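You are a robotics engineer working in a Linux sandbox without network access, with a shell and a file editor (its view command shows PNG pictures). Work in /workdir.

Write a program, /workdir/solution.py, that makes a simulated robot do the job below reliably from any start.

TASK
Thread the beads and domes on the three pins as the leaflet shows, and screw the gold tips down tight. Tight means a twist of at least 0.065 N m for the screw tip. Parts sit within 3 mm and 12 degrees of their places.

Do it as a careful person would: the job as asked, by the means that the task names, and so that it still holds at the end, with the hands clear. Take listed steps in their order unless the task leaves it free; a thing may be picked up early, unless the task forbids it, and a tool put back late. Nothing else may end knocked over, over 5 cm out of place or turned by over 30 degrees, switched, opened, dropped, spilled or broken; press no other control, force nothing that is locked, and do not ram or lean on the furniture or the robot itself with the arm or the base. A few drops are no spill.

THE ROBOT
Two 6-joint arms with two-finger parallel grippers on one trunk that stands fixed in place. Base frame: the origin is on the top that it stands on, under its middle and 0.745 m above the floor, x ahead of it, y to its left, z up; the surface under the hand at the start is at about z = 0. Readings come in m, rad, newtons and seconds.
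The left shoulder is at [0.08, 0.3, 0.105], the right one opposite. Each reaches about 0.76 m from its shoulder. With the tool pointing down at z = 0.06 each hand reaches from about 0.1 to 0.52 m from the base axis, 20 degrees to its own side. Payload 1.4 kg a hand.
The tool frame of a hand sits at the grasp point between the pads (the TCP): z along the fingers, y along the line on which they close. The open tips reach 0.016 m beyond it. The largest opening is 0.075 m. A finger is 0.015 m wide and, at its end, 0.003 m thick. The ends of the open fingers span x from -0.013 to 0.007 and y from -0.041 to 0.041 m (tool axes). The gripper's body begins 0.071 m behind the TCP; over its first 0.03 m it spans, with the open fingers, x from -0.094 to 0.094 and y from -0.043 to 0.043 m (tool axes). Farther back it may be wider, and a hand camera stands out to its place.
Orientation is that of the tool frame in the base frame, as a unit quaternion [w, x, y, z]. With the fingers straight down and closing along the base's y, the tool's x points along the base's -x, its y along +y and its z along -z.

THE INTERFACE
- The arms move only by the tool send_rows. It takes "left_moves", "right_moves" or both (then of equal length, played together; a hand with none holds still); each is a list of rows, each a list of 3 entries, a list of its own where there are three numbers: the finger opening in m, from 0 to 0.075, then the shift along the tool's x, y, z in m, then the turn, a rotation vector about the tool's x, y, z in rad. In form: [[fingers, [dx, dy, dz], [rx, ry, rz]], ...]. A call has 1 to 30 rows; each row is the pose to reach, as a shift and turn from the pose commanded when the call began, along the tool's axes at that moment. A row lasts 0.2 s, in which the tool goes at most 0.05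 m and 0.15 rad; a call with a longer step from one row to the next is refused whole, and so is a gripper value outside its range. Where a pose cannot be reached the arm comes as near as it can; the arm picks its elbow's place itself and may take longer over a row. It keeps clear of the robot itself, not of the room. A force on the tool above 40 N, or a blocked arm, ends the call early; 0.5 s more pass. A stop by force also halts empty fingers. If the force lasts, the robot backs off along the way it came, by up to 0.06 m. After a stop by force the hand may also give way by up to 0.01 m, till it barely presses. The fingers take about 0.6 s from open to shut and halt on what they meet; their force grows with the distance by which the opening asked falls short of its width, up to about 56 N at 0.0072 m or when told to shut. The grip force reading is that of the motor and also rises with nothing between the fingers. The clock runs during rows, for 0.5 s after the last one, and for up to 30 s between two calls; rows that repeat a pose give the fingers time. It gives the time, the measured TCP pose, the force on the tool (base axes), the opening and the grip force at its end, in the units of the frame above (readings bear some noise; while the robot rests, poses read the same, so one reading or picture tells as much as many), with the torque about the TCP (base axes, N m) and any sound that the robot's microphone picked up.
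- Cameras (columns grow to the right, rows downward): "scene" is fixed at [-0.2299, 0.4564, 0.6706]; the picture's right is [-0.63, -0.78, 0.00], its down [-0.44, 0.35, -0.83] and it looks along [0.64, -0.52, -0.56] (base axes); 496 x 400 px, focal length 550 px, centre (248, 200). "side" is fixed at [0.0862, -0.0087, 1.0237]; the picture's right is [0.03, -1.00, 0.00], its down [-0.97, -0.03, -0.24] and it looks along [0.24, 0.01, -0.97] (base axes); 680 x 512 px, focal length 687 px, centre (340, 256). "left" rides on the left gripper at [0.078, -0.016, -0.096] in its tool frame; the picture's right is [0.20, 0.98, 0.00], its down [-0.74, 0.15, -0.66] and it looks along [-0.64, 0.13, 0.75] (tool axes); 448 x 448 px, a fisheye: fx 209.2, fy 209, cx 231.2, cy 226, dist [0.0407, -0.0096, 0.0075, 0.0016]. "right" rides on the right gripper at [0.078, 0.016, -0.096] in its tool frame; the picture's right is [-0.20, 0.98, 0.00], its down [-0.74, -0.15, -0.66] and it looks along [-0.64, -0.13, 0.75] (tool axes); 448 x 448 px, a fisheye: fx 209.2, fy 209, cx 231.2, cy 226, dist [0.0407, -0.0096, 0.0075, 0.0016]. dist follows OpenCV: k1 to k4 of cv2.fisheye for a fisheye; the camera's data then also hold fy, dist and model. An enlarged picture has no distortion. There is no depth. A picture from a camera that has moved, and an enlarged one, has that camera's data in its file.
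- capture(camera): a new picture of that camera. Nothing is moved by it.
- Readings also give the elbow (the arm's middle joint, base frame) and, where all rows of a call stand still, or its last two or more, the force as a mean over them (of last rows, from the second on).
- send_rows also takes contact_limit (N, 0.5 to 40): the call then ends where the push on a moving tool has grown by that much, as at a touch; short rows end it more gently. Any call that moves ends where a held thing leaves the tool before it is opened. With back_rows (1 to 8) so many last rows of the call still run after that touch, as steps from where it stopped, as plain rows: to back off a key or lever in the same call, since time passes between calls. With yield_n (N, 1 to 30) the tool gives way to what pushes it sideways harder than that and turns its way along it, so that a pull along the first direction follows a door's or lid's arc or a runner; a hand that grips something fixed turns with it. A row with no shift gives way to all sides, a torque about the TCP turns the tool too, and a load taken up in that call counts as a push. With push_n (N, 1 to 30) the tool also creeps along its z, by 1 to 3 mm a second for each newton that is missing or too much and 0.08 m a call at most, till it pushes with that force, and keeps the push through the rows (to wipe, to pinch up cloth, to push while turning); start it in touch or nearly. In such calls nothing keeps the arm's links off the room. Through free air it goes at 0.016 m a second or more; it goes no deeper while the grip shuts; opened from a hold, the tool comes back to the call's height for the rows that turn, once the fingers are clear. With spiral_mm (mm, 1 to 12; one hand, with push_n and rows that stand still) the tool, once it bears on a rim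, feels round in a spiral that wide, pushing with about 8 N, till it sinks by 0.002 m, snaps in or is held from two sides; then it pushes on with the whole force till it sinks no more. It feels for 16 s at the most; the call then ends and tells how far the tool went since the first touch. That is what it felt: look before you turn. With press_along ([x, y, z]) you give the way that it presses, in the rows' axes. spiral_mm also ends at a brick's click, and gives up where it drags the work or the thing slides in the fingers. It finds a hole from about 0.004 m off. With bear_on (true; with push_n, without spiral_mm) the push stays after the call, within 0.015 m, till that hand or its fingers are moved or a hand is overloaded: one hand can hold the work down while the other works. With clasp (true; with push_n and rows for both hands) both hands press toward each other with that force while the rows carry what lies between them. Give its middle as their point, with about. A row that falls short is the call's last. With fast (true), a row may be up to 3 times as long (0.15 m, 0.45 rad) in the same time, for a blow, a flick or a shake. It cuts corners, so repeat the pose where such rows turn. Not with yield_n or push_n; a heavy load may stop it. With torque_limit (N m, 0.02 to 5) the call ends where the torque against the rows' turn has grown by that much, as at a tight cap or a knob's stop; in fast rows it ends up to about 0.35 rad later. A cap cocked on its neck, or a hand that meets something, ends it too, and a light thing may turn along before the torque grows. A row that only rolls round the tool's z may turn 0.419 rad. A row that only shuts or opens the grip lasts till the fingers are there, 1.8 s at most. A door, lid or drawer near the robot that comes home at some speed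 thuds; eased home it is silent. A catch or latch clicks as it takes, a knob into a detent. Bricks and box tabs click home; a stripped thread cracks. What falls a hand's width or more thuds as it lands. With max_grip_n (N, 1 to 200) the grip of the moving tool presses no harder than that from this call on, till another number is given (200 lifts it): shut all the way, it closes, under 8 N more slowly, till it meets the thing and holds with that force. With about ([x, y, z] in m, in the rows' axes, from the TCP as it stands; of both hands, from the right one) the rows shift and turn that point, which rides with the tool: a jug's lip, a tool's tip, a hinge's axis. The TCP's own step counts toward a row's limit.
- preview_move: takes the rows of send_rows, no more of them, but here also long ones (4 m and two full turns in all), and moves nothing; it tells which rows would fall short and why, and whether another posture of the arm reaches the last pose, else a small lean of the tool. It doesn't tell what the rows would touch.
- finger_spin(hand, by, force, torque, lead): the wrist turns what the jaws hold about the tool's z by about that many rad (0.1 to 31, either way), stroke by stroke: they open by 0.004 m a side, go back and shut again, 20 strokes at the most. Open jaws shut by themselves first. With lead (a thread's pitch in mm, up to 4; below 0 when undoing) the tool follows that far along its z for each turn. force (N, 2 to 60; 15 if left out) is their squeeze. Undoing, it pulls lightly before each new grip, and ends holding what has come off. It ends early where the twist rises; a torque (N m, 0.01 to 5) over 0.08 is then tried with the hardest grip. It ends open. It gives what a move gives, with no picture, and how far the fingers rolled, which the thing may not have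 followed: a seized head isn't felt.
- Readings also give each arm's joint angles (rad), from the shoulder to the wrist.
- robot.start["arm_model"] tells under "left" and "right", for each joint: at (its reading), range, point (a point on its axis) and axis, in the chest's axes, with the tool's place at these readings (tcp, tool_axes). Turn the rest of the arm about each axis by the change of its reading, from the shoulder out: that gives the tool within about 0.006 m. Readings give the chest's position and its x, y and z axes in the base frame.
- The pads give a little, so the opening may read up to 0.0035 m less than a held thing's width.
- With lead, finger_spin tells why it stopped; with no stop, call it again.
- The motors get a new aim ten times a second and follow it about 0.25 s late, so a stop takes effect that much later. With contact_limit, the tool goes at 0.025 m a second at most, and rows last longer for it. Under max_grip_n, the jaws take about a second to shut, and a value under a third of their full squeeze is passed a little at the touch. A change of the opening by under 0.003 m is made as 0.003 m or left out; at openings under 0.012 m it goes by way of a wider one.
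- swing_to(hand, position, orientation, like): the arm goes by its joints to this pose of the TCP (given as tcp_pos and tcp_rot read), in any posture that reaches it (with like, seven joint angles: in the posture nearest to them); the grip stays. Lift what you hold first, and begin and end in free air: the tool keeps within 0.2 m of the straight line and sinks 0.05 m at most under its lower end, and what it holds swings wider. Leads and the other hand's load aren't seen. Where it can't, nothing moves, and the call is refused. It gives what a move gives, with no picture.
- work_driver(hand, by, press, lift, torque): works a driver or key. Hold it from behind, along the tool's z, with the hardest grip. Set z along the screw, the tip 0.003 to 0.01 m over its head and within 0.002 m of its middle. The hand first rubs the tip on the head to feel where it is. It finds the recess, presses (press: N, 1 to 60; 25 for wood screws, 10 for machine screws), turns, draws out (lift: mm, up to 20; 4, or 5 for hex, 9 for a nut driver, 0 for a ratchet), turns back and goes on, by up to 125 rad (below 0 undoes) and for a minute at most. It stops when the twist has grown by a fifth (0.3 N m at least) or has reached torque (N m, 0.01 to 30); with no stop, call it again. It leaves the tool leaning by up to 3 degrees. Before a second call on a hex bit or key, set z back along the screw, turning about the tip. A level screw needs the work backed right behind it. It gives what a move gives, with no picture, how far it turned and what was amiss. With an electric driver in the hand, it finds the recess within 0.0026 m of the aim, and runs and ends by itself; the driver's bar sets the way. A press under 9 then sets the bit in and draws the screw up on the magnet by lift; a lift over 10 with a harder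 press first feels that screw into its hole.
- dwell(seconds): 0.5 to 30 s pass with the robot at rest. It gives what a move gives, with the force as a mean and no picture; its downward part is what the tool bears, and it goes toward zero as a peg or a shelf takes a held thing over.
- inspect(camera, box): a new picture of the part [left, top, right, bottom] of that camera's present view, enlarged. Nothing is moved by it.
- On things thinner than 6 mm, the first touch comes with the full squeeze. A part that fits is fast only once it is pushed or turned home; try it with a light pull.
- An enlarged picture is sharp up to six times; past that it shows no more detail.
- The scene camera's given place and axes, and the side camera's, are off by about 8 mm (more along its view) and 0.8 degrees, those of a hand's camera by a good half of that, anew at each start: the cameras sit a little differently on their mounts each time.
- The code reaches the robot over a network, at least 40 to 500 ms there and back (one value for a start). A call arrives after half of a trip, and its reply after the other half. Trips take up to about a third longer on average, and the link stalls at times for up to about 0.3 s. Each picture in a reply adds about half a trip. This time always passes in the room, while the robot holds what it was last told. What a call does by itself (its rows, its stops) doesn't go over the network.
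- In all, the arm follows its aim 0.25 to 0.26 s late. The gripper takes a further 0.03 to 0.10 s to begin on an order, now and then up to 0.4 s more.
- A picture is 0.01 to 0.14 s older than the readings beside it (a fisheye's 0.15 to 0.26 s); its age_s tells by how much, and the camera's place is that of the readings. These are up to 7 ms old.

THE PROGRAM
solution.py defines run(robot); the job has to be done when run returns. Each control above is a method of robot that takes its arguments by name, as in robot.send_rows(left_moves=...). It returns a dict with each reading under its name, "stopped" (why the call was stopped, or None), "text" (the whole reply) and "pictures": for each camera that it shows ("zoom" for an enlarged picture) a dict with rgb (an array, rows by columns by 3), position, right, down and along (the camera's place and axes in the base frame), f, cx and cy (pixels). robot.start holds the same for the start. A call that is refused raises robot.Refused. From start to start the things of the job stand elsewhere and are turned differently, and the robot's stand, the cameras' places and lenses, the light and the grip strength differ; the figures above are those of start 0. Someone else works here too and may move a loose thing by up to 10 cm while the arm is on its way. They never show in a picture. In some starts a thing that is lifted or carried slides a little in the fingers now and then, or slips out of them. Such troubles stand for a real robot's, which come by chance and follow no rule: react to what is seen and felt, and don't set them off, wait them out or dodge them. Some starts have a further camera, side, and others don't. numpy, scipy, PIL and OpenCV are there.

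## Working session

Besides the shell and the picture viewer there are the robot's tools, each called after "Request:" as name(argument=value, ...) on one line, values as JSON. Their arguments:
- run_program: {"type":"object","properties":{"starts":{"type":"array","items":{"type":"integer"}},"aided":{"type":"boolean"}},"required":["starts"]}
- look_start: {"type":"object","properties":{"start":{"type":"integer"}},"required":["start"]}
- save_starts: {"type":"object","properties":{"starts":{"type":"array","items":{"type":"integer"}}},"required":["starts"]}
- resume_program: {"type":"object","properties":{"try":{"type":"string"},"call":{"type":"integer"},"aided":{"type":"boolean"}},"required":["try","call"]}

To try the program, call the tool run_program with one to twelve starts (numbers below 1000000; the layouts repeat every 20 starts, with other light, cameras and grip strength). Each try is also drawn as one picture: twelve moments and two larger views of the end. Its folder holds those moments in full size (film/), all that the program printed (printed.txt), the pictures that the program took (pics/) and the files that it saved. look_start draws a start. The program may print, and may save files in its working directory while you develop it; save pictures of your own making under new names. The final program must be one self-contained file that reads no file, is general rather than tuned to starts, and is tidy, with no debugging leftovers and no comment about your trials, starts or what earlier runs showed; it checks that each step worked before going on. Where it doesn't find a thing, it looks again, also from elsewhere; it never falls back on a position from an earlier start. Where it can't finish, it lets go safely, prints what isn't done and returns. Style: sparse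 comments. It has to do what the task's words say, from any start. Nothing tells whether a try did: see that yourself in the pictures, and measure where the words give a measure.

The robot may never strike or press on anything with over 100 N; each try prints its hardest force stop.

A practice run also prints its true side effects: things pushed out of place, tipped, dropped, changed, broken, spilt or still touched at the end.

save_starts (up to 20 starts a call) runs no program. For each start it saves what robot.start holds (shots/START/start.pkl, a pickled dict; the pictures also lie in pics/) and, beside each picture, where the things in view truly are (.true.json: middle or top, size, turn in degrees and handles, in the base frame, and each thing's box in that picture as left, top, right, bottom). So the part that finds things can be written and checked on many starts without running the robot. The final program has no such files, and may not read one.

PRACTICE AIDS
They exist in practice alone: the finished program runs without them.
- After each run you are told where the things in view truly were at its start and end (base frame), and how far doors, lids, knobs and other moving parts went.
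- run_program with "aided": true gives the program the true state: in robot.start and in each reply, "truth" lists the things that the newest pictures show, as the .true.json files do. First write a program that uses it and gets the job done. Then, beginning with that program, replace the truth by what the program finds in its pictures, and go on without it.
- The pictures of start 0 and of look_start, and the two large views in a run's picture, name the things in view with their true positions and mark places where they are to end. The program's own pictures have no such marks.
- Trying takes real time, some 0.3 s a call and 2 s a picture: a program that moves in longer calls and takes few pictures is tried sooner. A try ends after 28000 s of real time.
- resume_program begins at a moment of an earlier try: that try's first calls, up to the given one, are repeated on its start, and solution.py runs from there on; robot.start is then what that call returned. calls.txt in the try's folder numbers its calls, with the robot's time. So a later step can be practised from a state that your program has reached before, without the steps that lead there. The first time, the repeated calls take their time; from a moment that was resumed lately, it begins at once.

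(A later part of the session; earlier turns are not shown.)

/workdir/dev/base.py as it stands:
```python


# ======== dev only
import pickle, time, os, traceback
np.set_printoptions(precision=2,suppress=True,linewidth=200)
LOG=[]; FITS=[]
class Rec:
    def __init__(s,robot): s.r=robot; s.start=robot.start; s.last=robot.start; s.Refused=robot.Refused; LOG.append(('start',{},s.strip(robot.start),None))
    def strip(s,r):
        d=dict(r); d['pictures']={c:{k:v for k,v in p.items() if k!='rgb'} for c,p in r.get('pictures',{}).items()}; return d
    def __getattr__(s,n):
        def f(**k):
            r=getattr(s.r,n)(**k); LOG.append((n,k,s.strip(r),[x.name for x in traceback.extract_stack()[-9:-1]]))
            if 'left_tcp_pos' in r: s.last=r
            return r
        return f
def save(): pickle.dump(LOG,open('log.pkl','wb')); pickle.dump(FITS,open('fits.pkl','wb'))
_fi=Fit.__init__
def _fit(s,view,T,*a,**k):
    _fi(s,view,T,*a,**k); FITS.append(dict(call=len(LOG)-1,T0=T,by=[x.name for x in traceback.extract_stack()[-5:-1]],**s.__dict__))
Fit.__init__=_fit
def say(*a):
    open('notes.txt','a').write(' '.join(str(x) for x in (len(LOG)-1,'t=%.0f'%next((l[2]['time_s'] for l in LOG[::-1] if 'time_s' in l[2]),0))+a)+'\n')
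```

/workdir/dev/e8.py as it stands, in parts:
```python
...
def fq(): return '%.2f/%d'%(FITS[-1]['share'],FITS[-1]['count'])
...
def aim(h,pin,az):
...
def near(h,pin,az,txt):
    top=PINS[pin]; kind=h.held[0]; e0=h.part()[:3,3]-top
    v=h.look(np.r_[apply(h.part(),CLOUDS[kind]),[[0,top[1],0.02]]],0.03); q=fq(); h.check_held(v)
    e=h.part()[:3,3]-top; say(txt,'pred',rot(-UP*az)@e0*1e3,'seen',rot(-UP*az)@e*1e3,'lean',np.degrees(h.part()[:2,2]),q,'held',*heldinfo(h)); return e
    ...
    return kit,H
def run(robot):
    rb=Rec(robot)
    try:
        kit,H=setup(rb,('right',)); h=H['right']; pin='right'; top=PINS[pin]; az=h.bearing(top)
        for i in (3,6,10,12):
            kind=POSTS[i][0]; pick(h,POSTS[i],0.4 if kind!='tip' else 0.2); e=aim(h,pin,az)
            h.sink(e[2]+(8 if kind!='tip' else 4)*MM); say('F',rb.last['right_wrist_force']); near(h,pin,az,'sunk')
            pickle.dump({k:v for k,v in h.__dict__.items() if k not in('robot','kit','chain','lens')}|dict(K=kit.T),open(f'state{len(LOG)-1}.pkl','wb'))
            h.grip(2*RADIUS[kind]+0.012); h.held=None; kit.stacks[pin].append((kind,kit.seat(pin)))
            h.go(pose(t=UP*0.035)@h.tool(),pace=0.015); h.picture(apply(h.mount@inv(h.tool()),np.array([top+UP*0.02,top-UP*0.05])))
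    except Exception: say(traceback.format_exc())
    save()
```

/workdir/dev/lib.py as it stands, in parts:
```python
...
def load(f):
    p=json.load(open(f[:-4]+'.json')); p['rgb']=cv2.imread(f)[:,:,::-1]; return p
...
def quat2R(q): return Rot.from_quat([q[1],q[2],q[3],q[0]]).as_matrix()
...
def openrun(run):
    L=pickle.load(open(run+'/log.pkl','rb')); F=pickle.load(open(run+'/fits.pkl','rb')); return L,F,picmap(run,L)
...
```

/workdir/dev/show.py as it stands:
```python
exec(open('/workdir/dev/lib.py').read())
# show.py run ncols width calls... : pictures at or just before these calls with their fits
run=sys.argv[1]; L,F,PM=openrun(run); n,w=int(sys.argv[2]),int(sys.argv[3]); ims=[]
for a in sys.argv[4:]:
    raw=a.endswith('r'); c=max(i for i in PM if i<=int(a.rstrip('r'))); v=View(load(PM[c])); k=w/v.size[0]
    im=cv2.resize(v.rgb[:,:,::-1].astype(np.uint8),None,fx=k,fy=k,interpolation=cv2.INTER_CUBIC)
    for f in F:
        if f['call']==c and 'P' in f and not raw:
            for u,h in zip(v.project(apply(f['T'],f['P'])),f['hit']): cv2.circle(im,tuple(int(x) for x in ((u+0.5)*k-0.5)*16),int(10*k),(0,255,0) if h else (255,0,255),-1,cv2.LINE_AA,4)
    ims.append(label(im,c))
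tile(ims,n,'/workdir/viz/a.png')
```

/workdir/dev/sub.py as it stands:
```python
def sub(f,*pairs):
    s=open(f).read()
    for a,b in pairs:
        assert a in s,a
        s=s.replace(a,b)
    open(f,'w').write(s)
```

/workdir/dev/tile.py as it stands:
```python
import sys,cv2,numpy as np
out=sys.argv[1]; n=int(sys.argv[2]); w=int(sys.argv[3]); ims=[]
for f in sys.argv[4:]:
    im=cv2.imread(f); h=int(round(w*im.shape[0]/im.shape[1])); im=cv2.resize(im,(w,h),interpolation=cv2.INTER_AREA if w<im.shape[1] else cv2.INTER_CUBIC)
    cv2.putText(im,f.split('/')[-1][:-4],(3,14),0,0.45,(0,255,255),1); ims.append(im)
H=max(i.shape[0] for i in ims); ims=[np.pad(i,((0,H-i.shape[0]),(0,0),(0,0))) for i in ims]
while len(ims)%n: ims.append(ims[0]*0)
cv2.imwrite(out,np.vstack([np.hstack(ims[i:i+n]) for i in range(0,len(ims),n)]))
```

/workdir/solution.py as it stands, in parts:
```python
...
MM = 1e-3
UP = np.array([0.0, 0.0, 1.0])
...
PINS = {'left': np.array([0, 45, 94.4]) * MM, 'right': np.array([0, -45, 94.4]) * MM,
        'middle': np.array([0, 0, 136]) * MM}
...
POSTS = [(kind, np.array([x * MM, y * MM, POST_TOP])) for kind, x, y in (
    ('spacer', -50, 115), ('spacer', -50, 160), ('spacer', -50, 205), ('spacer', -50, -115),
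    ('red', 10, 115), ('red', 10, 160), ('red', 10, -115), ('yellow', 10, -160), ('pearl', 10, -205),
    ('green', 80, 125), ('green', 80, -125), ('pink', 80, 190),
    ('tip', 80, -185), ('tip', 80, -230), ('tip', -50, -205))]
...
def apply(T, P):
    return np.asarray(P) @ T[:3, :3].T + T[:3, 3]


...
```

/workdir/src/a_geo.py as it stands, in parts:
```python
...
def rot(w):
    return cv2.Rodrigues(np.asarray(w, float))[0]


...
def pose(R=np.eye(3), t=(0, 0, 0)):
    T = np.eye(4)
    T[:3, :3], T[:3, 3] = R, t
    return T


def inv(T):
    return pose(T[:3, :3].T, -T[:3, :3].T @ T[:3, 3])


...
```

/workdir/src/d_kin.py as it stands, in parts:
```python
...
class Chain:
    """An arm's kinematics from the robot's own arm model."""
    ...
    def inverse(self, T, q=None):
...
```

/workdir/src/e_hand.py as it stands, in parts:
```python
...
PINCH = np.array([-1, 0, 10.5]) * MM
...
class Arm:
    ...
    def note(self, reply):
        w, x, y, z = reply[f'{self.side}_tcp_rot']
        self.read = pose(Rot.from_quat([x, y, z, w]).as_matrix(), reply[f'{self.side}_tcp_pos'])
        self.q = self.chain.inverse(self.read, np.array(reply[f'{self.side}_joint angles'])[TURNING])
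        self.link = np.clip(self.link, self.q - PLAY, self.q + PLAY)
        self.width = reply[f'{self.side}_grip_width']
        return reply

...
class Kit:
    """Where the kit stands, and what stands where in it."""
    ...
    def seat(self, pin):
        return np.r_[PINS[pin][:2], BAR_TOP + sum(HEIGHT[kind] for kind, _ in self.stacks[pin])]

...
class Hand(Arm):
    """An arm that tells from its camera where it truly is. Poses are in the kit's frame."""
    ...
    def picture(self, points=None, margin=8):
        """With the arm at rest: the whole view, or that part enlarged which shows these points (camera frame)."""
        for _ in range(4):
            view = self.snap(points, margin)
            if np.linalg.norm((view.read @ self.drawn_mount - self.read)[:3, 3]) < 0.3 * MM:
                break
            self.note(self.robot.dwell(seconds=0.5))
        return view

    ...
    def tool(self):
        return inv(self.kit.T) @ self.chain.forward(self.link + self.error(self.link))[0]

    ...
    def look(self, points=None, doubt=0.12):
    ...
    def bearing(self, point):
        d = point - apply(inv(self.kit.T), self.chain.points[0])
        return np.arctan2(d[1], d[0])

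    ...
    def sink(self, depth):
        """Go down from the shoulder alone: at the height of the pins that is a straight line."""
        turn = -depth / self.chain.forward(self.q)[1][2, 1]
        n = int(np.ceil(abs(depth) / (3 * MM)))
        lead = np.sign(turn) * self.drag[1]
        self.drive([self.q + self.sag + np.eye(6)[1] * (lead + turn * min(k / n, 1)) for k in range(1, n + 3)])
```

View /workdir/viz/a.png

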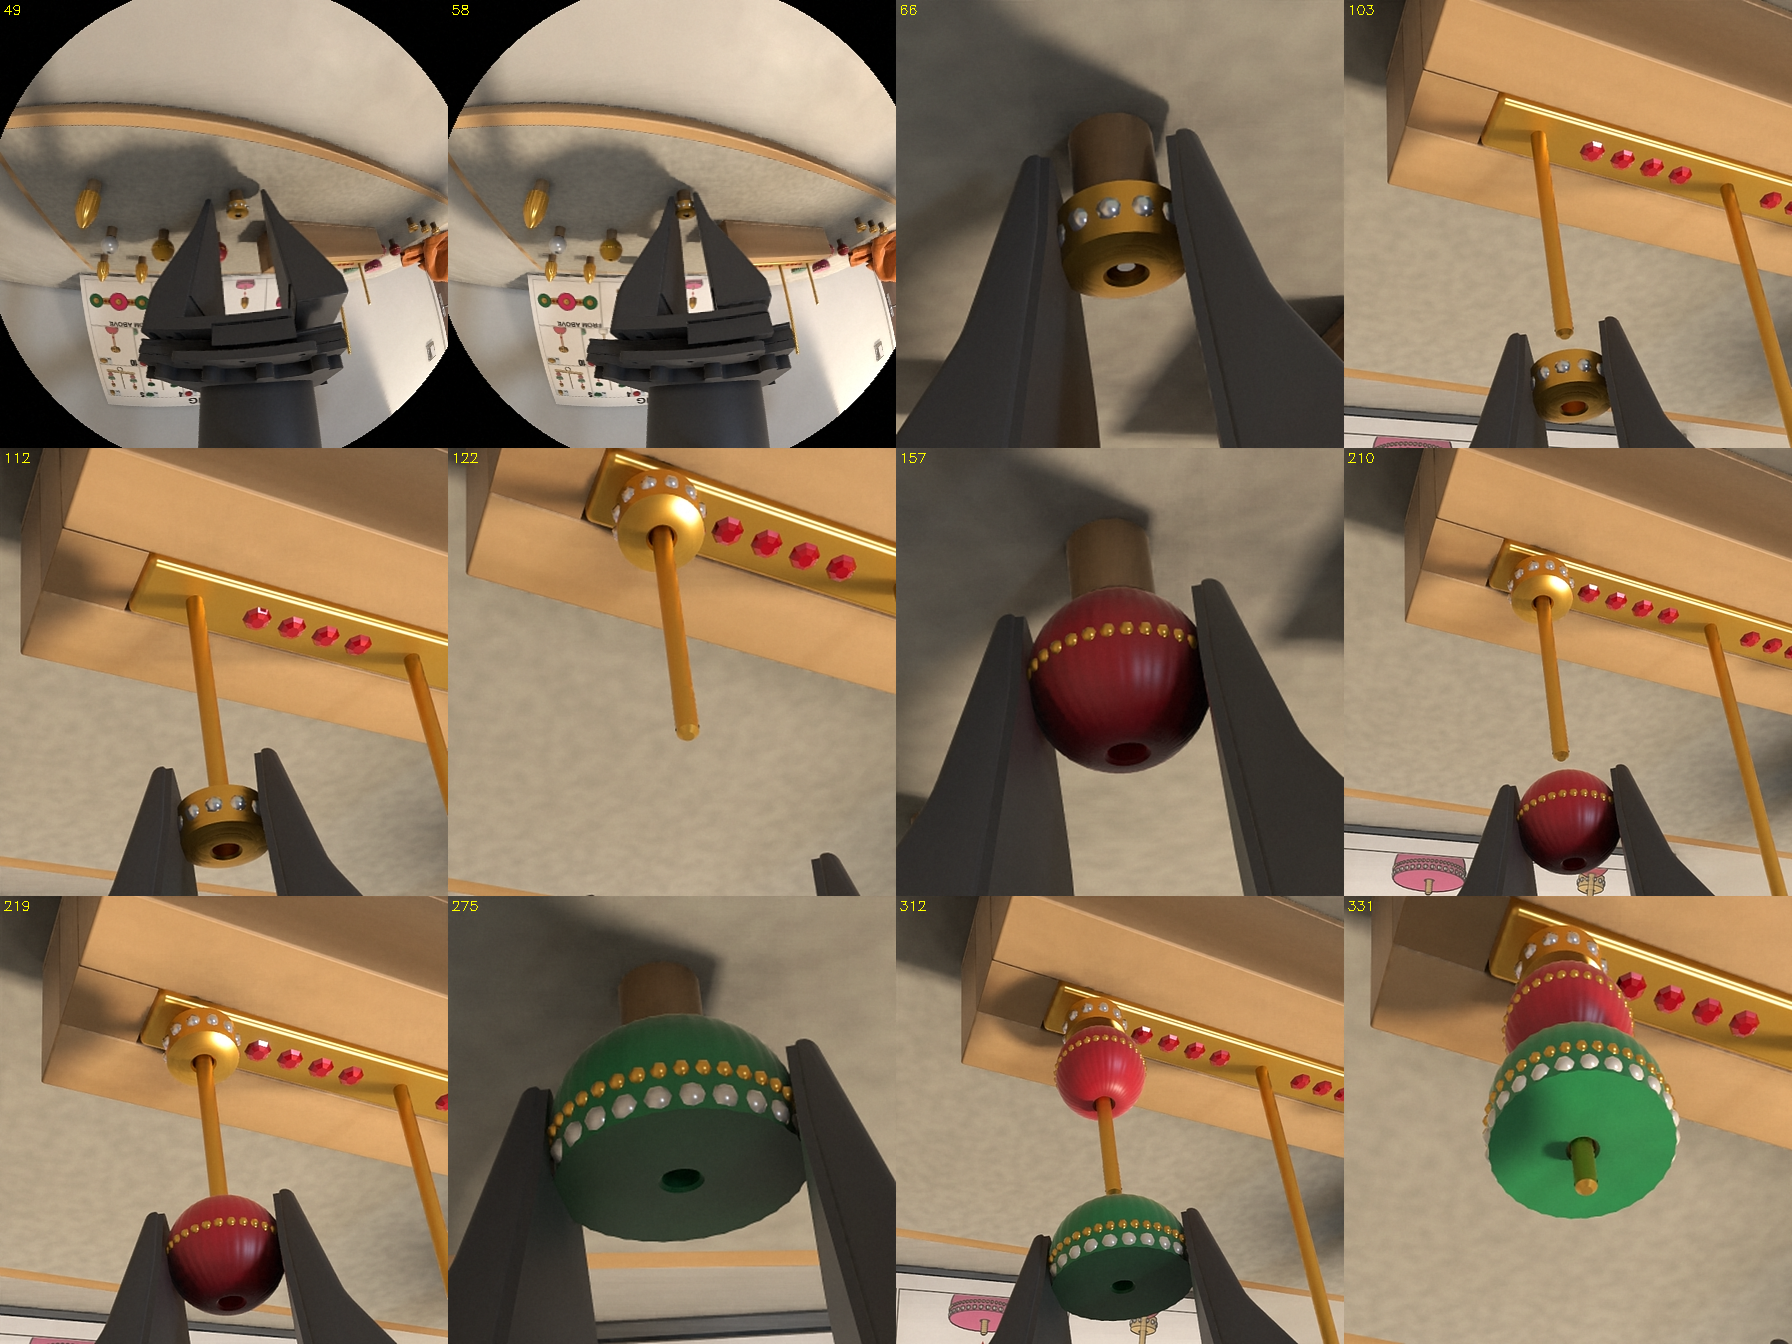

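Request:
run_program(starts=[0], aided=true)

```text
start 0: the program ran to its end; ended at 279 s after 310 calls; force stops 0; side effects: none; picture: runs/013_start0/film.png
truly, at the start (base frame, m): spacer bead middle [0.298, 0.088, 0.023], turned -86.0 degrees; silk bead middle [0.357, 0.092, 0.028], turned -86.0 degrees; small dome middle [0.427, 0.107, 0.027], turned -86.0 degrees; spacer bead middle [0.294, 0.133, 0.023], turned -86.0 degrees; silk bead middle [0.354, 0.137, 0.028], turned -86.0 degrees; small dome middle [0.444, -0.142, 0.027], turned -86.0 degrees; spacer bead middle [0.291, 0.178, 0.023], turned -86.0 degrees; silk bead middle [0.377, -0.182, 0.028], turned -86.0 degrees; pearl bead middle [0.38, -0.227, 0.026], turned -86.0 degrees; silk bead middle [0.374, -0.137, 0.028], turned -86.0 degrees; spacer bead middle [0.314, -0.142, 0.023], turned -86.0 degrees; large dome middle [0.422, 0.172, 0.028], turned -86.0 degrees; screw tip middle [0.449, -0.202, 0.03], turned -86.0 degrees; screw tip middle [0.452, -0.247, 0.03], turned -86.0 degrees; screw tip middle [0.32, -0.231, 0.03], turned -86.0 degrees; orange t-shirt middle [0.347, 0.417, 0.032], its own corners (two of the hem, then the upper outer ends) [[0.269, 0.407, 0.001], [0.34, 0.42, 0.001], [0.403, 0.322, 0.001], [0.287, 0.489, 0.001]], the middle of its top edge [0.433, 0.4, 0.005], 20% lying open
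truly, at the end (base frame, m): spacer bead middle [0.298, 0.088, 0.023], turned -86.0 degrees; silk bead middle [0.357, 0.092, 0.028], turned -86.0 degrees; small dome middle [0.427, 0.107, 0.027], turned -86.0 degrees; spacer bead middle [0.294, 0.133, 0.023], turned -86.0 degrees; silk bead middle [0.354, 0.137, 0.028], turned -86.0 degrees; small dome middle [0.359, -0.068, 0.079], turned -73.0 degrees; spacer bead middle [0.291, 0.178, 0.023], turned -86.0 degrees; silk bead middle [0.377, -0.182, 0.028], turned -86.0 degrees; pearl bead middle [0.38, -0.227, 0.026], turned -86.0 degrees; silk bead middle [0.359, -0.069, 0.063], turned -76.0 degrees; spacer bead middle [0.359, -0.068, 0.05], turned -79.0 degrees; large dome middle [0.422, 0.172, 0.028], turned -86.0 degrees; screw tip middle [0.291, -0.116, 0.017], turned 5.0 degrees; screw tip middle [0.452, -0.247, 0.03], turned -86.0 degrees; screw tip middle [0.32, -0.231, 0.03], turned -86.0 degrees; lumba bar middle [0.356, -0.023, 0.076], turned -86.0 degrees
```

```bash
cd /workdir; cut -c1-150 runs/013_start0/notes.txt; ls runs/013_start0; rm viz/a.png; n=$(tail -1 runs/013_start0/notes.txt | cut -d' ' -f1); python3 dev/show.py runs/013_start0 4 448 $((n-10)) $((n-2)) $n 999
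```

```text
5 t=5 right True True
16 t=17 spacer at grasp [-2.34  4.45 -3.05] 0.84/358
28 t=27 spacer at grasp [ 0.15 -0.31 -0.05] 0.77/322
30 t=30 closed 12.1 17.7 [-0.2, 0.6, 1.4]
38 t=36 ref [-0.13 -0.27  0.01] [-22.42   1.23] w 12.1 0.84/366
46 t=41 onpost [-0.32 -0.03 -0.28] [-21.99   0.73] w 12.1 0.99/67
48 t=44 lifted [-0.29 -0.06 -0.27] [-22.17   0.65] w 12.1 0.97/65
50 t=46 hover [-0.44 -0.19 23.1 ] 0.93/549
52 t=49 near pred [ 0.16 -1.36  5.09] seen [ 0.64 -2.33  4.66] lean [-0.61 -0.05] 0.90/322 held [-0.37 -0.04 -0.34] [-21.6    1.05] w 12.1 0.98/41
62 t=57 near pred [-0.22  0.11  4.78] seen [-0.41  0.31  4.46] lean [ 0.71 -0.59] 0.89/322 held [-0.34  0.03 -0.3 ] [-22.2    0.62] w 12.1 1.00/43
71 t=64 near pred [-0.13  0.18  4.47] seen [-0.13  0.34  4.5 ] lean [ 0.78 -0.92] 0.89/324 held [-0.36  0.05 -0.32] [-22.1    0.32] w 12.1 1.00/43
72 t=66 F [-1.9, -0.8, 1.9]
73 t=66 sunk pred [-0.65  0.35 -5.89] seen [-0.35  0.24 -5.25] lean [ 1.8  -0.22] 0.86/261 held [-0.33  0.02 -0.35] [-21.82   0.38] w 12.1 1.00/48
88 t=81 red at grasp [ 0.65  0.84 -1.55] 0.89/474
101 t=92 red at grasp [ 0.46 -0.3   1.17] 0.87/465
103 t=95 closed 17.6 17.0 [-1.3, -0.7, -0.5]
111 t=101 ref [-0.89 -0.21 -0.93] [-22.71   0.17] w 17.6 0.88/481
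119 t=106 onpost [-0.78  0.02 -1.37] [-23.44   0.33] w 17.6 0.89/149
121 t=109 lifted [-0.87 -0.   -1.27] [-23.33   0.2 ] w 17.6 0.97/163
130 t=117 hover [ 4.26  0.74 24.22] 0.94/537
139 t=125 near pred [-0.99  1.11  3.75] seen [-0.48  0.41  3.71] lean [0.33 0.16] 0.85/323 held [-0.95  0.01 -1.17] [-23.61   0.29] w 17.6 1.00/97
142 t=127 near pred [ 0.11 -0.09  4.41] seen [ 0.08 -0.27  3.72] lean [0.31 0.32] 0.85/327 held [-1.01  0.01 -1.14] [-23.78   0.26] w 17.6 0.99/94
143 t=130 F [-1.7, -1.7, 0.2]
151 t=135 sunk pred [-0.43 -0.4  -7.26] seen [-0.33 -0.28 -6.67] lean [1.45 1.2 ] 0.86/271 held [-0.98 -0.04 -1.08] [-23.58   0.34] w 17.6 0.93/99
166 t=150 green at grasp [ 0.85  2.25 -0.66] 0.92/250
177 t=159 green at grasp [-0.35 -0.21 -0.69] 0.94/260
179 t=162 closed 24.9 16.7 [-4.9, -0.6, -0.4]
187 t=167 ref [ 0.57 -0.17  0.47] [-22.83   0.6 ] w 24.9 0.94/251
195 t=173 onpost [ 1.02  0.06 -0.33] [-23.48   0.76] w 24.9 0.84/185
197 t=175 lifted [ 1.27  0.04 -0.59] [-23.6    0.56] w 24.9 0.96/214
199 t=178 hover [ 0.96  4.19 20.71] 0.92/472
208 t=186 near pred [0.76 1.17 5.04] seen [0.7  1.31 4.24] lean [ 0.35 -0.19] 0.79/279 held [ 1.22  0.05 -0.55] [-23.74   0.5 ] w 24.9 1.00/122
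222 t=199 near pred [-0.15 -0.17  3.45] seen [-0.14 -0.23  3.91] lean [0.25 0.24] 0.81/273 held [ 1.23  0.05 -0.56] [-23.7    0.49] w 24.9 0.99/123
223 t=201 F [-5.2, -4.6, 1.7]
226 t=202 sunk pred [-0.08 -0.23 -1.82] seen [-0.15 -0.03 -8.13] lean [1.59 1.87] 0.83/247 held [ 1.25  0.06 -0.62] [-23.64   0.77] w 24.9 0.98/128
248 t=223 tip at grasp [ 1.13 -0.19 -1.47] 0.98/205
250 t=226 closed 12.5 16.6 [0.1, 0.2, 0.8]
251 t=226 ref [-0.6  -0.21  1.6 ] [-11.38   0.02] w 12.5 0.97/187
252 t=226 onpost [-1.83 -0.2   1.95] [-7.45  0.46] w 12.5 0.71/60
254 t=230 lifted [-1.87 -0.22  1.97] [-7.08  0.69] w 12.5 0.75/64
256 t=233 hover [-0.9  -0.8  15.83] 0.94/533
265 t=240 near pred [ 1.72 -0.78  4.72] seen [ 1.88 -1.08  4.09] lean [0.41 0.58] 0.77/185 held [-1.85 -0.21  1.95] [-7.64  0.76] w 12.5 0.80/49
281 t=256 near pred [ 0.33 -0.24  3.62] seen [ 0.37 -0.51  4.13] lean [0.93 0.63] 0.77/184 held [-1.83 -0.21  1.96] [-7.76  0.71] w 12.5 0.79/49
290 t=262 near pred [ 0.21 -0.02  4.13] seen [ 0.34 -0.14  4.17] lean [0.98 0.48] 0.77/188 held [-1.84 -0.21  1.97] [-7.75  0.65] w 12.5 0.79/49
291 t=264 F [-6.3, -3.5, -0.5]
299 t=270 sunk pred [ 0.15 -0.14 -1.27] seen [ 0.35 -0.18 -0.39] lean [1.42 0.78] 0.76/167 held [-1.86 -0.21  1.97] [-7.39  0.69] w 12.5 0.80/52
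calls.txt
film
film.png
fits.pkl
log.pkl
notes.txt
pics
printed.txt
solution.py
state151.pkl
state226.pkl
state299.pkl
state73.pkl
```

View /workdir/viz/a.png

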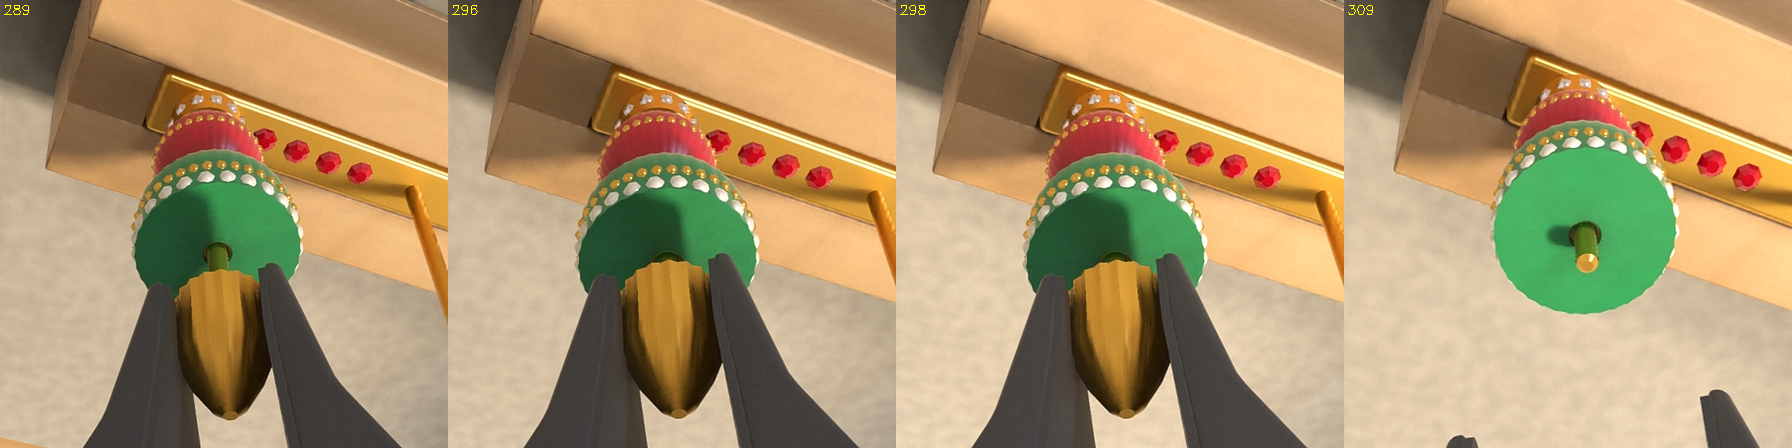

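```bash
cd /workdir; cat > dev/t13.py <<'E'
exec(open('/workdir/dev/lib.py').read())
np.set_printoptions(precision=1,suppress=True,linewidth=220,floatmode='fixed',formatter={'float':lambda x:'%5.1f'%x})
run=sys.argv[1]; L,F,PM=openrun(run); h=sys.argv[2]; lo,hi=int(sys.argv[3]),int(sys.argv[4]); C=Chain(L[0][2],h) if 'arm_model' in L[0][2] else None
def cam(p): return pose(Rot.from_matrix(np.array([p['right'],p['down'],p['along']]).T).as_matrix(),p['position'])
def tcp(r): return pose(quat2R(r[h+'_tcp_rot']),r[h+'_tcp_pos'])
D=[]; last=tcp(L[0][2]); aim=last
for i,(n,k,r,by) in enumerate(L):
    if n=='swing_to' and k['hand']==h: aim=pose(quat2R(k['orientation']),k['position'])
    if n in('capture','inspect') and k['camera']==h: D.append((inv(cam(list(r['pictures'].values())[0]))@last)[:3,3]*1e3)
    if h+'_tcp_pos' in r:
        q0=C.inverse(last); last=tcp(r); q1=C.inverse(last)
        if n=='dwell' and np.abs(q1-q0).max()>1e-4 and lo<=i<=hi: print(i,'dwell',(q1-q0)*1e3)
    if n=='send_rows' and h+'_moves' in k:
        Ts=[aim@pose(rot(m[2]),m[1]) for m in k[h+'_moves']]; aim=Ts[-1]
        if ('trim' in by or 'sink' in by) and lo<=i<=hi: print(i,'trim' if 'trim' in by else 'sink','first',(C.inverse(Ts[0])-q0)[[1,3,4]]*1e3,'last',(C.inverse(aim)-q0)[[1,3,4]]*1e3,'moved',(q1-q0)*1e3,np.array(r[h+'_wrist_force']))
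D=np.array(D); print(np.round(D.std(0),2).tolist(),np.round(np.abs(D-D.mean(0)).max(0),2).tolist())
E
python3 dev/t13.py runs/013_start0 right 0 999
```

```text
17 trim first [ 37.0  30.3 -45.2] last [ 13.0  13.7 -33.0] moved [  1.3  16.4  -0.3   6.8 -23.6  -0.9] [  0.4   1.3  -0.9]
18 trim first [-40.9   1.0 -21.7] last [-16.9   1.0  -9.7] moved [  0.8 -13.3  -0.2  -0.4  -4.1   1.2] [  1.4   1.1  -0.1]
19 trim first [ 31.6   1.0   0.9] last [ 10.6   1.0   0.9] moved [ -0.3   2.3  -1.1   1.2   1.2  -0.6] [  0.2   0.7   0.9]
20 trim first [ 32.1   1.0   0.9] last [  9.2   1.0   0.9] moved [ -1.2   3.9   0.9  -1.1  -1.6  -0.9] [ -0.8   0.2   0.6]
53 trim first [ -2.0  24.4 -29.5] last [ -2.0   8.1 -17.0] moved [  1.6   0.6  -2.0   5.1  -7.2   1.1] [  0.8   0.9  -0.7]
54 trim first [ -2.0   0.0 -24.3] last [ -2.0   0.0  -9.8] moved [  0.8  -0.2   0.3   0.0  -6.3   0.2] [ -1.6  -1.2  -1.2]
63 trim first [ -2.0 -24.6  23.6] last [ -2.0  -7.0  11.4] moved [  0.8   0.5  -0.5  -0.6   4.7  -0.1] [ -0.1  -0.7  -0.2]
72 sink first [ 18.9   0.0   0.9] last [ 46.9   0.0   0.9] moved [ -0.7  28.1   0.9  -0.2  -3.6  -1.0] [ -1.9  -0.8   1.9]
82 dwell [  0.0   0.1  -0.1   0.1  -0.4  -1.9]
89 trim first [ 34.1 -27.6 -26.2] last [  9.4  -9.5 -12.3] moved [ -2.6  10.3   2.4  -7.2  -3.9   0.8] [  0.5   0.6  -1.2]
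90 trim first [-36.1   0.4 -24.0] last [-13.8   0.4  -8.4] moved [ -2.2  -0.2  -1.2   1.8  -7.1  -0.7] [  2.2   1.2  -0.1]
91 trim first [-37.2   0.4  24.0] last [-12.8   0.4  11.4] moved [  1.6  -5.0  -0.2   1.9   5.3  -0.0] [  0.5  -0.1  -1.3]
92 trim first [ -1.7 -22.9  -0.1] last [ -1.7  -7.3  -0.1] moved [  1.4   0.2   0.2  -0.4   0.6   1.3] [ -0.5  -0.9  -0.2]
93 trim first [ -1.7 -23.8  -0.1] last [ -1.7  -7.2  -0.1] moved [ -0.1   0.3  -0.4   0.0  -0.1  -0.1] [ -0.1  -0.1  -0.3]
105 dwell [ -0.3  -0.3  -0.1   0.4  -0.1  -0.2]
140 trim first [ -1.2 -25.7  20.7] last [ -1.2  -6.9   7.9] moved [ -1.8  -2.1   0.8  -3.0  -1.3  -1.5] [  1.1   0.5  -0.3]
141 trim first [ -1.2  -0.5  23.6] last [ -1.2  -0.5   8.8] moved [  0.3  -0.6   0.9  -1.0   4.9   1.1] [ -0.9  -1.5  -1.1]
143 sink first [ 24.7  -0.5  -0.1] last [ 49.3  -0.5  -0.1] moved [  1.3  29.8   0.7  -0.2   0.8   1.3] [ -1.7  -1.7   0.2]
145 dwell [  0.2  -0.3   0.4  -0.1   0.1   0.2]
158 dwell [ -0.7  -2.0   3.3  -3.6  -1.8  -0.3]
162 dwell [  0.7   2.0  -3.3   3.6   1.8   0.3]
167 trim first [ -1.2 -25.7 -33.0] last [ -1.2  -8.6 -20.2] moved [  0.2  -1.1  -0.2  -5.1 -11.2   0.2] [ -3.9  -1.8  -0.8]
168 trim first [ -1.2   0.6 -22.7] last [ -1.2   0.6  -9.0] moved [  0.5  -0.4   0.2  -0.2  -1.7   0.9] [ -1.3   0.0  -0.8]
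169 trim first [ 29.9   0.6 -22.4] last [  9.7   0.6  -7.3] moved [  0.9   1.8  -0.5   0.1  -1.9   1.3] [ -4.7  -0.4  -0.2]
209 trim first [ -3.4  20.6  25.6] last [ -3.4   7.2  11.7] moved [  1.9   0.8   0.3   4.9   5.2   1.4] [ -1.2  -1.1  -0.7]
210 trim first [ -3.4 -25.3  20.9] last [ -3.4 -10.6   6.5] moved [ -0.0  -1.4   1.5  -2.3   0.5  -0.8] [  1.1   1.0   1.2]
211 trim first [ -3.4 -24.2  21.3] last [ -3.4  -9.8   6.0] moved [  0.5   2.4  -2.9  -0.9   3.1   1.8] [  2.5   0.3   0.4]
212 trim first [ -3.4  18.2 -25.3] last [ -3.4   6.7  -9.9] moved [ -1.4  -0.0   0.2   0.5  -5.3  -2.1] [ -0.4  -0.7  -1.4]
213 trim first [ -3.4  18.5  -0.1] last [ -3.4   6.0  -0.1] moved [ -0.4  -1.3   2.9   3.6   2.8   1.6] [ -0.1  -0.2  -0.5]
214 trim first [ -3.4 -27.9  -0.1] last [ -3.4 -13.3  -0.1] moved [ -1.0  -0.7   0.5  -5.1  -3.4  -2.8] [ -0.4  -0.2  -0.3]
223 sink first [ 24.8  -2.0  -0.1] last [ 49.7  -2.0  -0.1] moved [  0.2  18.3  -3.3   2.5   0.8   1.3] [ -5.2  -4.6   1.7]
225 dwell [ -0.1  17.7   2.5  -2.6   0.3  -0.8]
235 dwell [ -0.0   0.0  -0.4   0.4  -0.0  -0.0]
242 dwell [  0.1  -1.8   2.8  -3.0   0.3   0.1]
266 trim first [ -3.4  27.1 -25.1] last [ -3.4  14.1 -10.4] moved [ -1.3   0.2   2.3   7.6  -7.9  -2.7] [ -3.0  -1.6  -2.4]
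267 trim first [ -3.4 -20.1  24.2] last [ -3.4  -4.1  10.2] moved [  0.4   0.9  -1.4  -2.6   3.2   0.2] [ -1.8  -1.2  -1.3]
268 trim first [ -3.4  20.2  22.0] last [ -3.4   8.3   7.0] moved [ -0.6   0.3  -1.1   8.5   3.7  -0.3] [ -2.2  -2.7  -1.7]
269 trim first [ -3.4 -23.0  -0.1] last [ -3.4  -7.6  -0.1] moved [ -0.3  -2.6   3.6  -3.7  -1.4  -0.8] [ -3.1  -2.4  -2.3]
270 trim first [ -3.4 -23.3  -0.1] last [ -3.4  -7.2  -0.1] moved [  1.3   1.8  -3.6  -4.6   0.2   1.4] [  1.3   0.5   0.8]
271 trim first [ -3.4  18.0  -0.1] last [ -3.4   9.0  -0.1] moved [ -0.5  -1.1   3.0   5.1   1.8  -0.7] [ -0.5   0.2  -1.0]
272 trim first [ -3.4 -23.2 -22.9] last [ -3.4  -7.2 -10.4] moved [ -1.4   1.5  -2.1  -0.5  -3.8   1.4] [ -0.3   0.2  -0.3]
273 trim first [ -3.4 -22.7 -19.7] last [ -3.4  -4.7  -6.6] moved [  0.5  -0.0  -0.1  -4.4  -0.6  -0.1] [ -1.4  -0.8  -2.1]
282 trim first [ -3.4  14.8 -21.2] last [ -3.4   8.1  -7.3] moved [  0.3   0.8  -1.1   1.6  -2.6  -1.4] [  0.0  -0.4  -0.3]
291 sink first [ 24.5   2.4  -0.1] last [ 39.7   2.4  -0.1] moved [  0.6  12.8   3.2  -2.7   2.0   1.0] [ -6.3  -3.5  -0.5]
[0.12, 0.14, 0.11] [0.37, 0.3, 0.22]
```

```bash
cd /workdir; python3 - <<'E'
exec(open('dev/sub.py').read())
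sub('src/e_hand.py',("[:3, 3]) < 0.3 * MM:","[:3, 3]) < 0.7 * MM:"))
s=open('dev/e8.py').read(); open('dev/common.py','w').write(s[:s.index('def run(')]+'''
def restore(rb,run,call,side):
    L=pickle.load(open(f'/workdir/runs/{run}/log.pkl','rb')); st=L[0][2]; now=rb.start
    for p in st['pictures'].values(): p['rgb']=np.zeros((448,448,3))
    rb.start=st; kit=Kit(); h=Hand(rb,side,kit); S=pickle.load(open(f'/workdir/runs/{run}/state{call}.pkl','rb')); kit.T=S.pop('K'); h.__dict__.update(S); return kit,h
def text(r): return ' | '.join(l for l in r['text'].split('\\n') if not l.startswith(('left_','chest','time_s','right_elbow','right_tcp_rot')))
''')
E
cat > dev/mk.sh <<'E'
#!/bin/sh
cd /workdir; cat src/[a-z]_*.py dev/base.py $(for f in "$@"; do echo dev/$f.py; done) > solution.py; python3 -c "exec(open('solution.py').read())" && echo built
E
cat > dev/e9.py <<'E'
def run(robot):
    rb=Rec(robot)
    try:
        say(list(robot.start.keys()))
        kit,h=restore(rb,'013_start0',299,'right'); pin='right'; top=PINS[pin]; az=h.bearing(top)
        for i in (3,6,10): kit.stacks[pin].append((POSTS[i][0],kit.seat(pin)))
        kit.waiting=[p for i,p in enumerate(POSTS) if i not in(3,6,10,12)]
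        for d in (6,6):
            h.sink(d*MM); say('F',rb.last['right_wrist_force']); near(h,pin,az,'sunk')
        for by in (1.5,3.14,6.28):
            r=h.note(rb.finger_spin(hand='right',by=by,force=15,lead=1.0)); say(text(r))
            v=h.look(np.array([top+UP*0.025,top-UP*0.06]),0.05); say('pinch',rot(-UP*az)@(apply(h.tool(),PINCH)-top)*1e3,fq(),[t for t in LOG[-1][2]['truth'] if t['centre'][2]>0.07])
    except Exception: say(traceback.format_exc())
    save()
E
dev/mk.sh common e9
```

```text
built
```

Request:
resume_program(try="013_start0", call=299, aided=true)

```text
start 0: the program ran to its end; ended at 417 s after 17 calls; force stops 0; side effects: none; picture: runs/014_start0/film.png
truly, at the start (base frame, m): spacer bead middle [0.298, 0.088, 0.023], turned -86.0 degrees; silk bead middle [0.357, 0.092, 0.028], turned -86.0 degrees; small dome middle [0.427, 0.107, 0.027], turned -86.0 degrees; spacer bead middle [0.294, 0.133, 0.023], turned -86.0 degrees; silk bead middle [0.354, 0.137, 0.028], turned -86.0 degrees; small dome middle [0.444, -0.142, 0.027], turned -86.0 degrees; spacer bead middle [0.291, 0.178, 0.023], turned -86.0 degrees; silk bead middle [0.377, -0.182, 0.028], turned -86.0 degrees; pearl bead middle [0.38, -0.227, 0.026], turned -86.0 degrees; silk bead middle [0.374, -0.137, 0.028], turned -86.0 degrees; spacer bead middle [0.314, -0.142, 0.023], turned -86.0 degrees; large dome middle [0.422, 0.172, 0.028], turned -86.0 degrees; screw tip middle [0.449, -0.202, 0.03], turned -86.0 degrees; screw tip middle [0.452, -0.247, 0.03], turned -86.0 degrees; screw tip middle [0.32, -0.231, 0.03], turned -86.0 degrees; orange t-shirt middle [0.347, 0.417, 0.032], its own corners (two of the hem, then the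 upper outer ends) [[0.269, 0.407, 0.001], [0.34, 0.42, 0.001], [0.403, 0.322, 0.001], [0.287, 0.489, 0.001]], the middle of its top edge [0.433, 0.4, 0.005], 20% lying open
truly, at the end (base frame, m): spacer bead middle [0.298, 0.088, 0.023], turned -86.0 degrees; silk bead middle [0.358, 0.092, 0.028], turned -86.0 degrees; small dome middle [0.427, 0.107, 0.027], turned -86.0 degrees; spacer bead middle [0.295, 0.133, 0.023], turned -86.0 degrees; silk bead middle [0.355, 0.137, 0.028], turned -86.0 degrees; small dome middle [0.36, -0.067, 0.079], turned -74.0 degrees; spacer bead middle [0.292, 0.177, 0.023], turned -86.0 degrees; silk bead middle [0.378, -0.182, 0.028], turned -86.0 degrees; pearl bead middle [0.381, -0.227, 0.026], turned -86.0 degrees; silk bead middle [0.36, -0.067, 0.063], turned -76.0 degrees; spacer bead middle [0.36, -0.067, 0.05], turned -79.0 degrees; large dome middle [0.423, 0.172, 0.028], turned -86.0 degrees; screw tip middle [0.36, -0.068, 0.101], turned -151.0 degrees; screw tip middle [0.453, -0.247, 0.03], turned -86.0 degrees; screw tip middle [0.322, -0.231, 0.03], turned -86.0 degrees; lumba bar middle [0.357, -0.023, 0.076], turned -86.0 degrees
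```

```bash
cd /workdir; d=$(ls -dt runs/* | head -1); echo $d; cut -c1-900 $d/notes.txt; rm viz/a.png; python3 dev/tile.py viz/a.png 5 380 $d/pics/*zoom.png
```

```text
runs/014_start0
0 t=270 ['stopped', 'text', 'time_s', 'left_tcp_pos', 'left_tcp_rot', 'left_wrist_force', 'left_mean force', 'left_wrist_torque', 'left_grip_width', 'left_finger_force', 'left_joint angles', 'left_elbow', 'right_tcp_pos', 'right_tcp_rot', 'right_wrist_force', 'right_mean force', 'right_wrist_torque', 'right_grip_width', 'right_finger_force', 'right_joint angles', 'right_elbow', 'chest position', 'chest axes', 'truth', 'pictures', 'arm_model']
1 t=271 F [-5.8, -4.7, 0.2]
2 t=271 sunk pred [ 0.17 -0.18 -0.49] seen [ 0.35 -0.2  -0.35] lean [1.48 0.78] 0.78/170 held [-1.87 -0.21  1.98] [-7.38  0.69] w 12.5 0.80/52
3 t=273 F [-5.5, -3.7, 0.7]
4 t=273 sunk pred [ 0.51 -0.18 -1.07] seen [ 0.82 -0.41 -0.8 ] lean [2.06 0.87] 0.76/164 held [-1.87 -0.21  1.98] [-7.38  0.67] w 12.5 0.78/51
5 t=280 right_tcp_pos: [0.3631, -0.0629, 0.1097] | right_wrist_force: [4.7, 3.3, 2.4] | right_mean force: [4.62, 2.96, 2.46] | right_wrist_torque: [-0.05, 0.03, 0.05] | right_grip_width: 0.0216 | right_finger_force: 0.1 | right_joint angles: [0.541, 0.386, 0.0, 1.429, 1.241, 1.548, 1.349] | fingers rolled: 1.501 | strokes: 2
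6 t=280 pinch [ 4.4  -1.51  3.66] 0.64/133 [{'name': 'small dome', 'centre': [0.359, -0.068, 0.079], 'size': [0.026, 0.026, 0.016], 'yaw': -73.0, 'tilt': 1, 'foot_top_z': [0.071, 0.087]}, {'name': 'screw tip', 'centre': [0.36, -0.068, 0.101], 'size': [0.013, 0.013, 0.022], 'yaw': -150.0, 'tilt': 1, 'foot_top_z': [0.09, 0.112]}, {'name': 'lumba bar', 'centre': [0.356, -0.023, 0.076], 'size': [0.11, 0.012, 0.12], 'yaw': -86.0, 'tilt': 1, 'foot_top_z': [0.016, 0.136]}]
7 t=346 right_tcp_pos: [0.3627, -0.0598, 0.064] | right_wrist_force: [-1.0, -0.9, 1.6] | right_mean force: [-1.01, -0.39, 1.38] | right_wrist_torque: [0.02, 0.07, 0.08] | right_grip_width: 0.075 | right_finger_force: 0.2 | right_joint angles: [0.548, 0.293, 0.0, 1.751, 1.007, 1.524, 2.049] | fingers rolled: 0.035 | strokes: 2
8 t=346 pinch [  4.5    0.   -42.48] 0.63/191 [{'name': 'small dome', 'centre': [0.36, -0.067, 0.079], 'size': [0.026, 0.026, 0.016], 'yaw': -74.0, 'tilt': 0, 'foot_top_z': [0.071, 0.087]}, {'name': 'screw tip', 'centre': [0.36, -0.068, 0.101], 'size': [0.013, 0.013, 0.022], 'yaw': -151.0, 'tilt': 0, 'foot_top_z': [0.09, 0.112]}, {'name': 'lumba bar', 'centre': [0.357, -0.023, 0.076], 'size': [0.11, 0.012, 0.12], 'yaw': -86.0, 'tilt': 0, 'foot_top_z': [0.016, 0.136]}]
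9 t=411 right_tcp_pos: [0.359, -0.0601, 0.0529] | right_wrist_force: [-2.8, -2.3, -0.4] | right_mean force: [-4.11, -1.7, 0.1] | right_wrist_torque: [0.02, 0.0, 0.08] | right_grip_width: 0.075 | right_finger_force: 0.1 | right_joint angles: [0.548, 0.314, 0.0, 1.768, 0.993, 1.51, 2.046] | fingers rolled: 0.052 | strokes: 3
17 t=417 pinch [  0.61   1.5  -54.01] 0.61/216 [{'name': 'small dome', 'centre': [0.36, -0.067, 0.079], 'size': [0.026, 0.026, 0.016], 'yaw': -74.0, 'tilt': 0, 'foot_top_z': [0.071, 0.087]}, {'name': 'screw tip', 'centre': [0.36, -0.068, 0.101], 'size': [0.013, 0.013, 0.022], 'yaw': -151.0, 'tilt': 0, 'foot_top_z': [0.09, 0.112]}, {'name': 'lumba bar', 'centre': [0.357, -0.023, 0.076], 'size': [0.11, 0.012, 0.12], 'yaw': -86.0, 'tilt': 0, 'foot_top_z': [0.016, 0.136]}]
```

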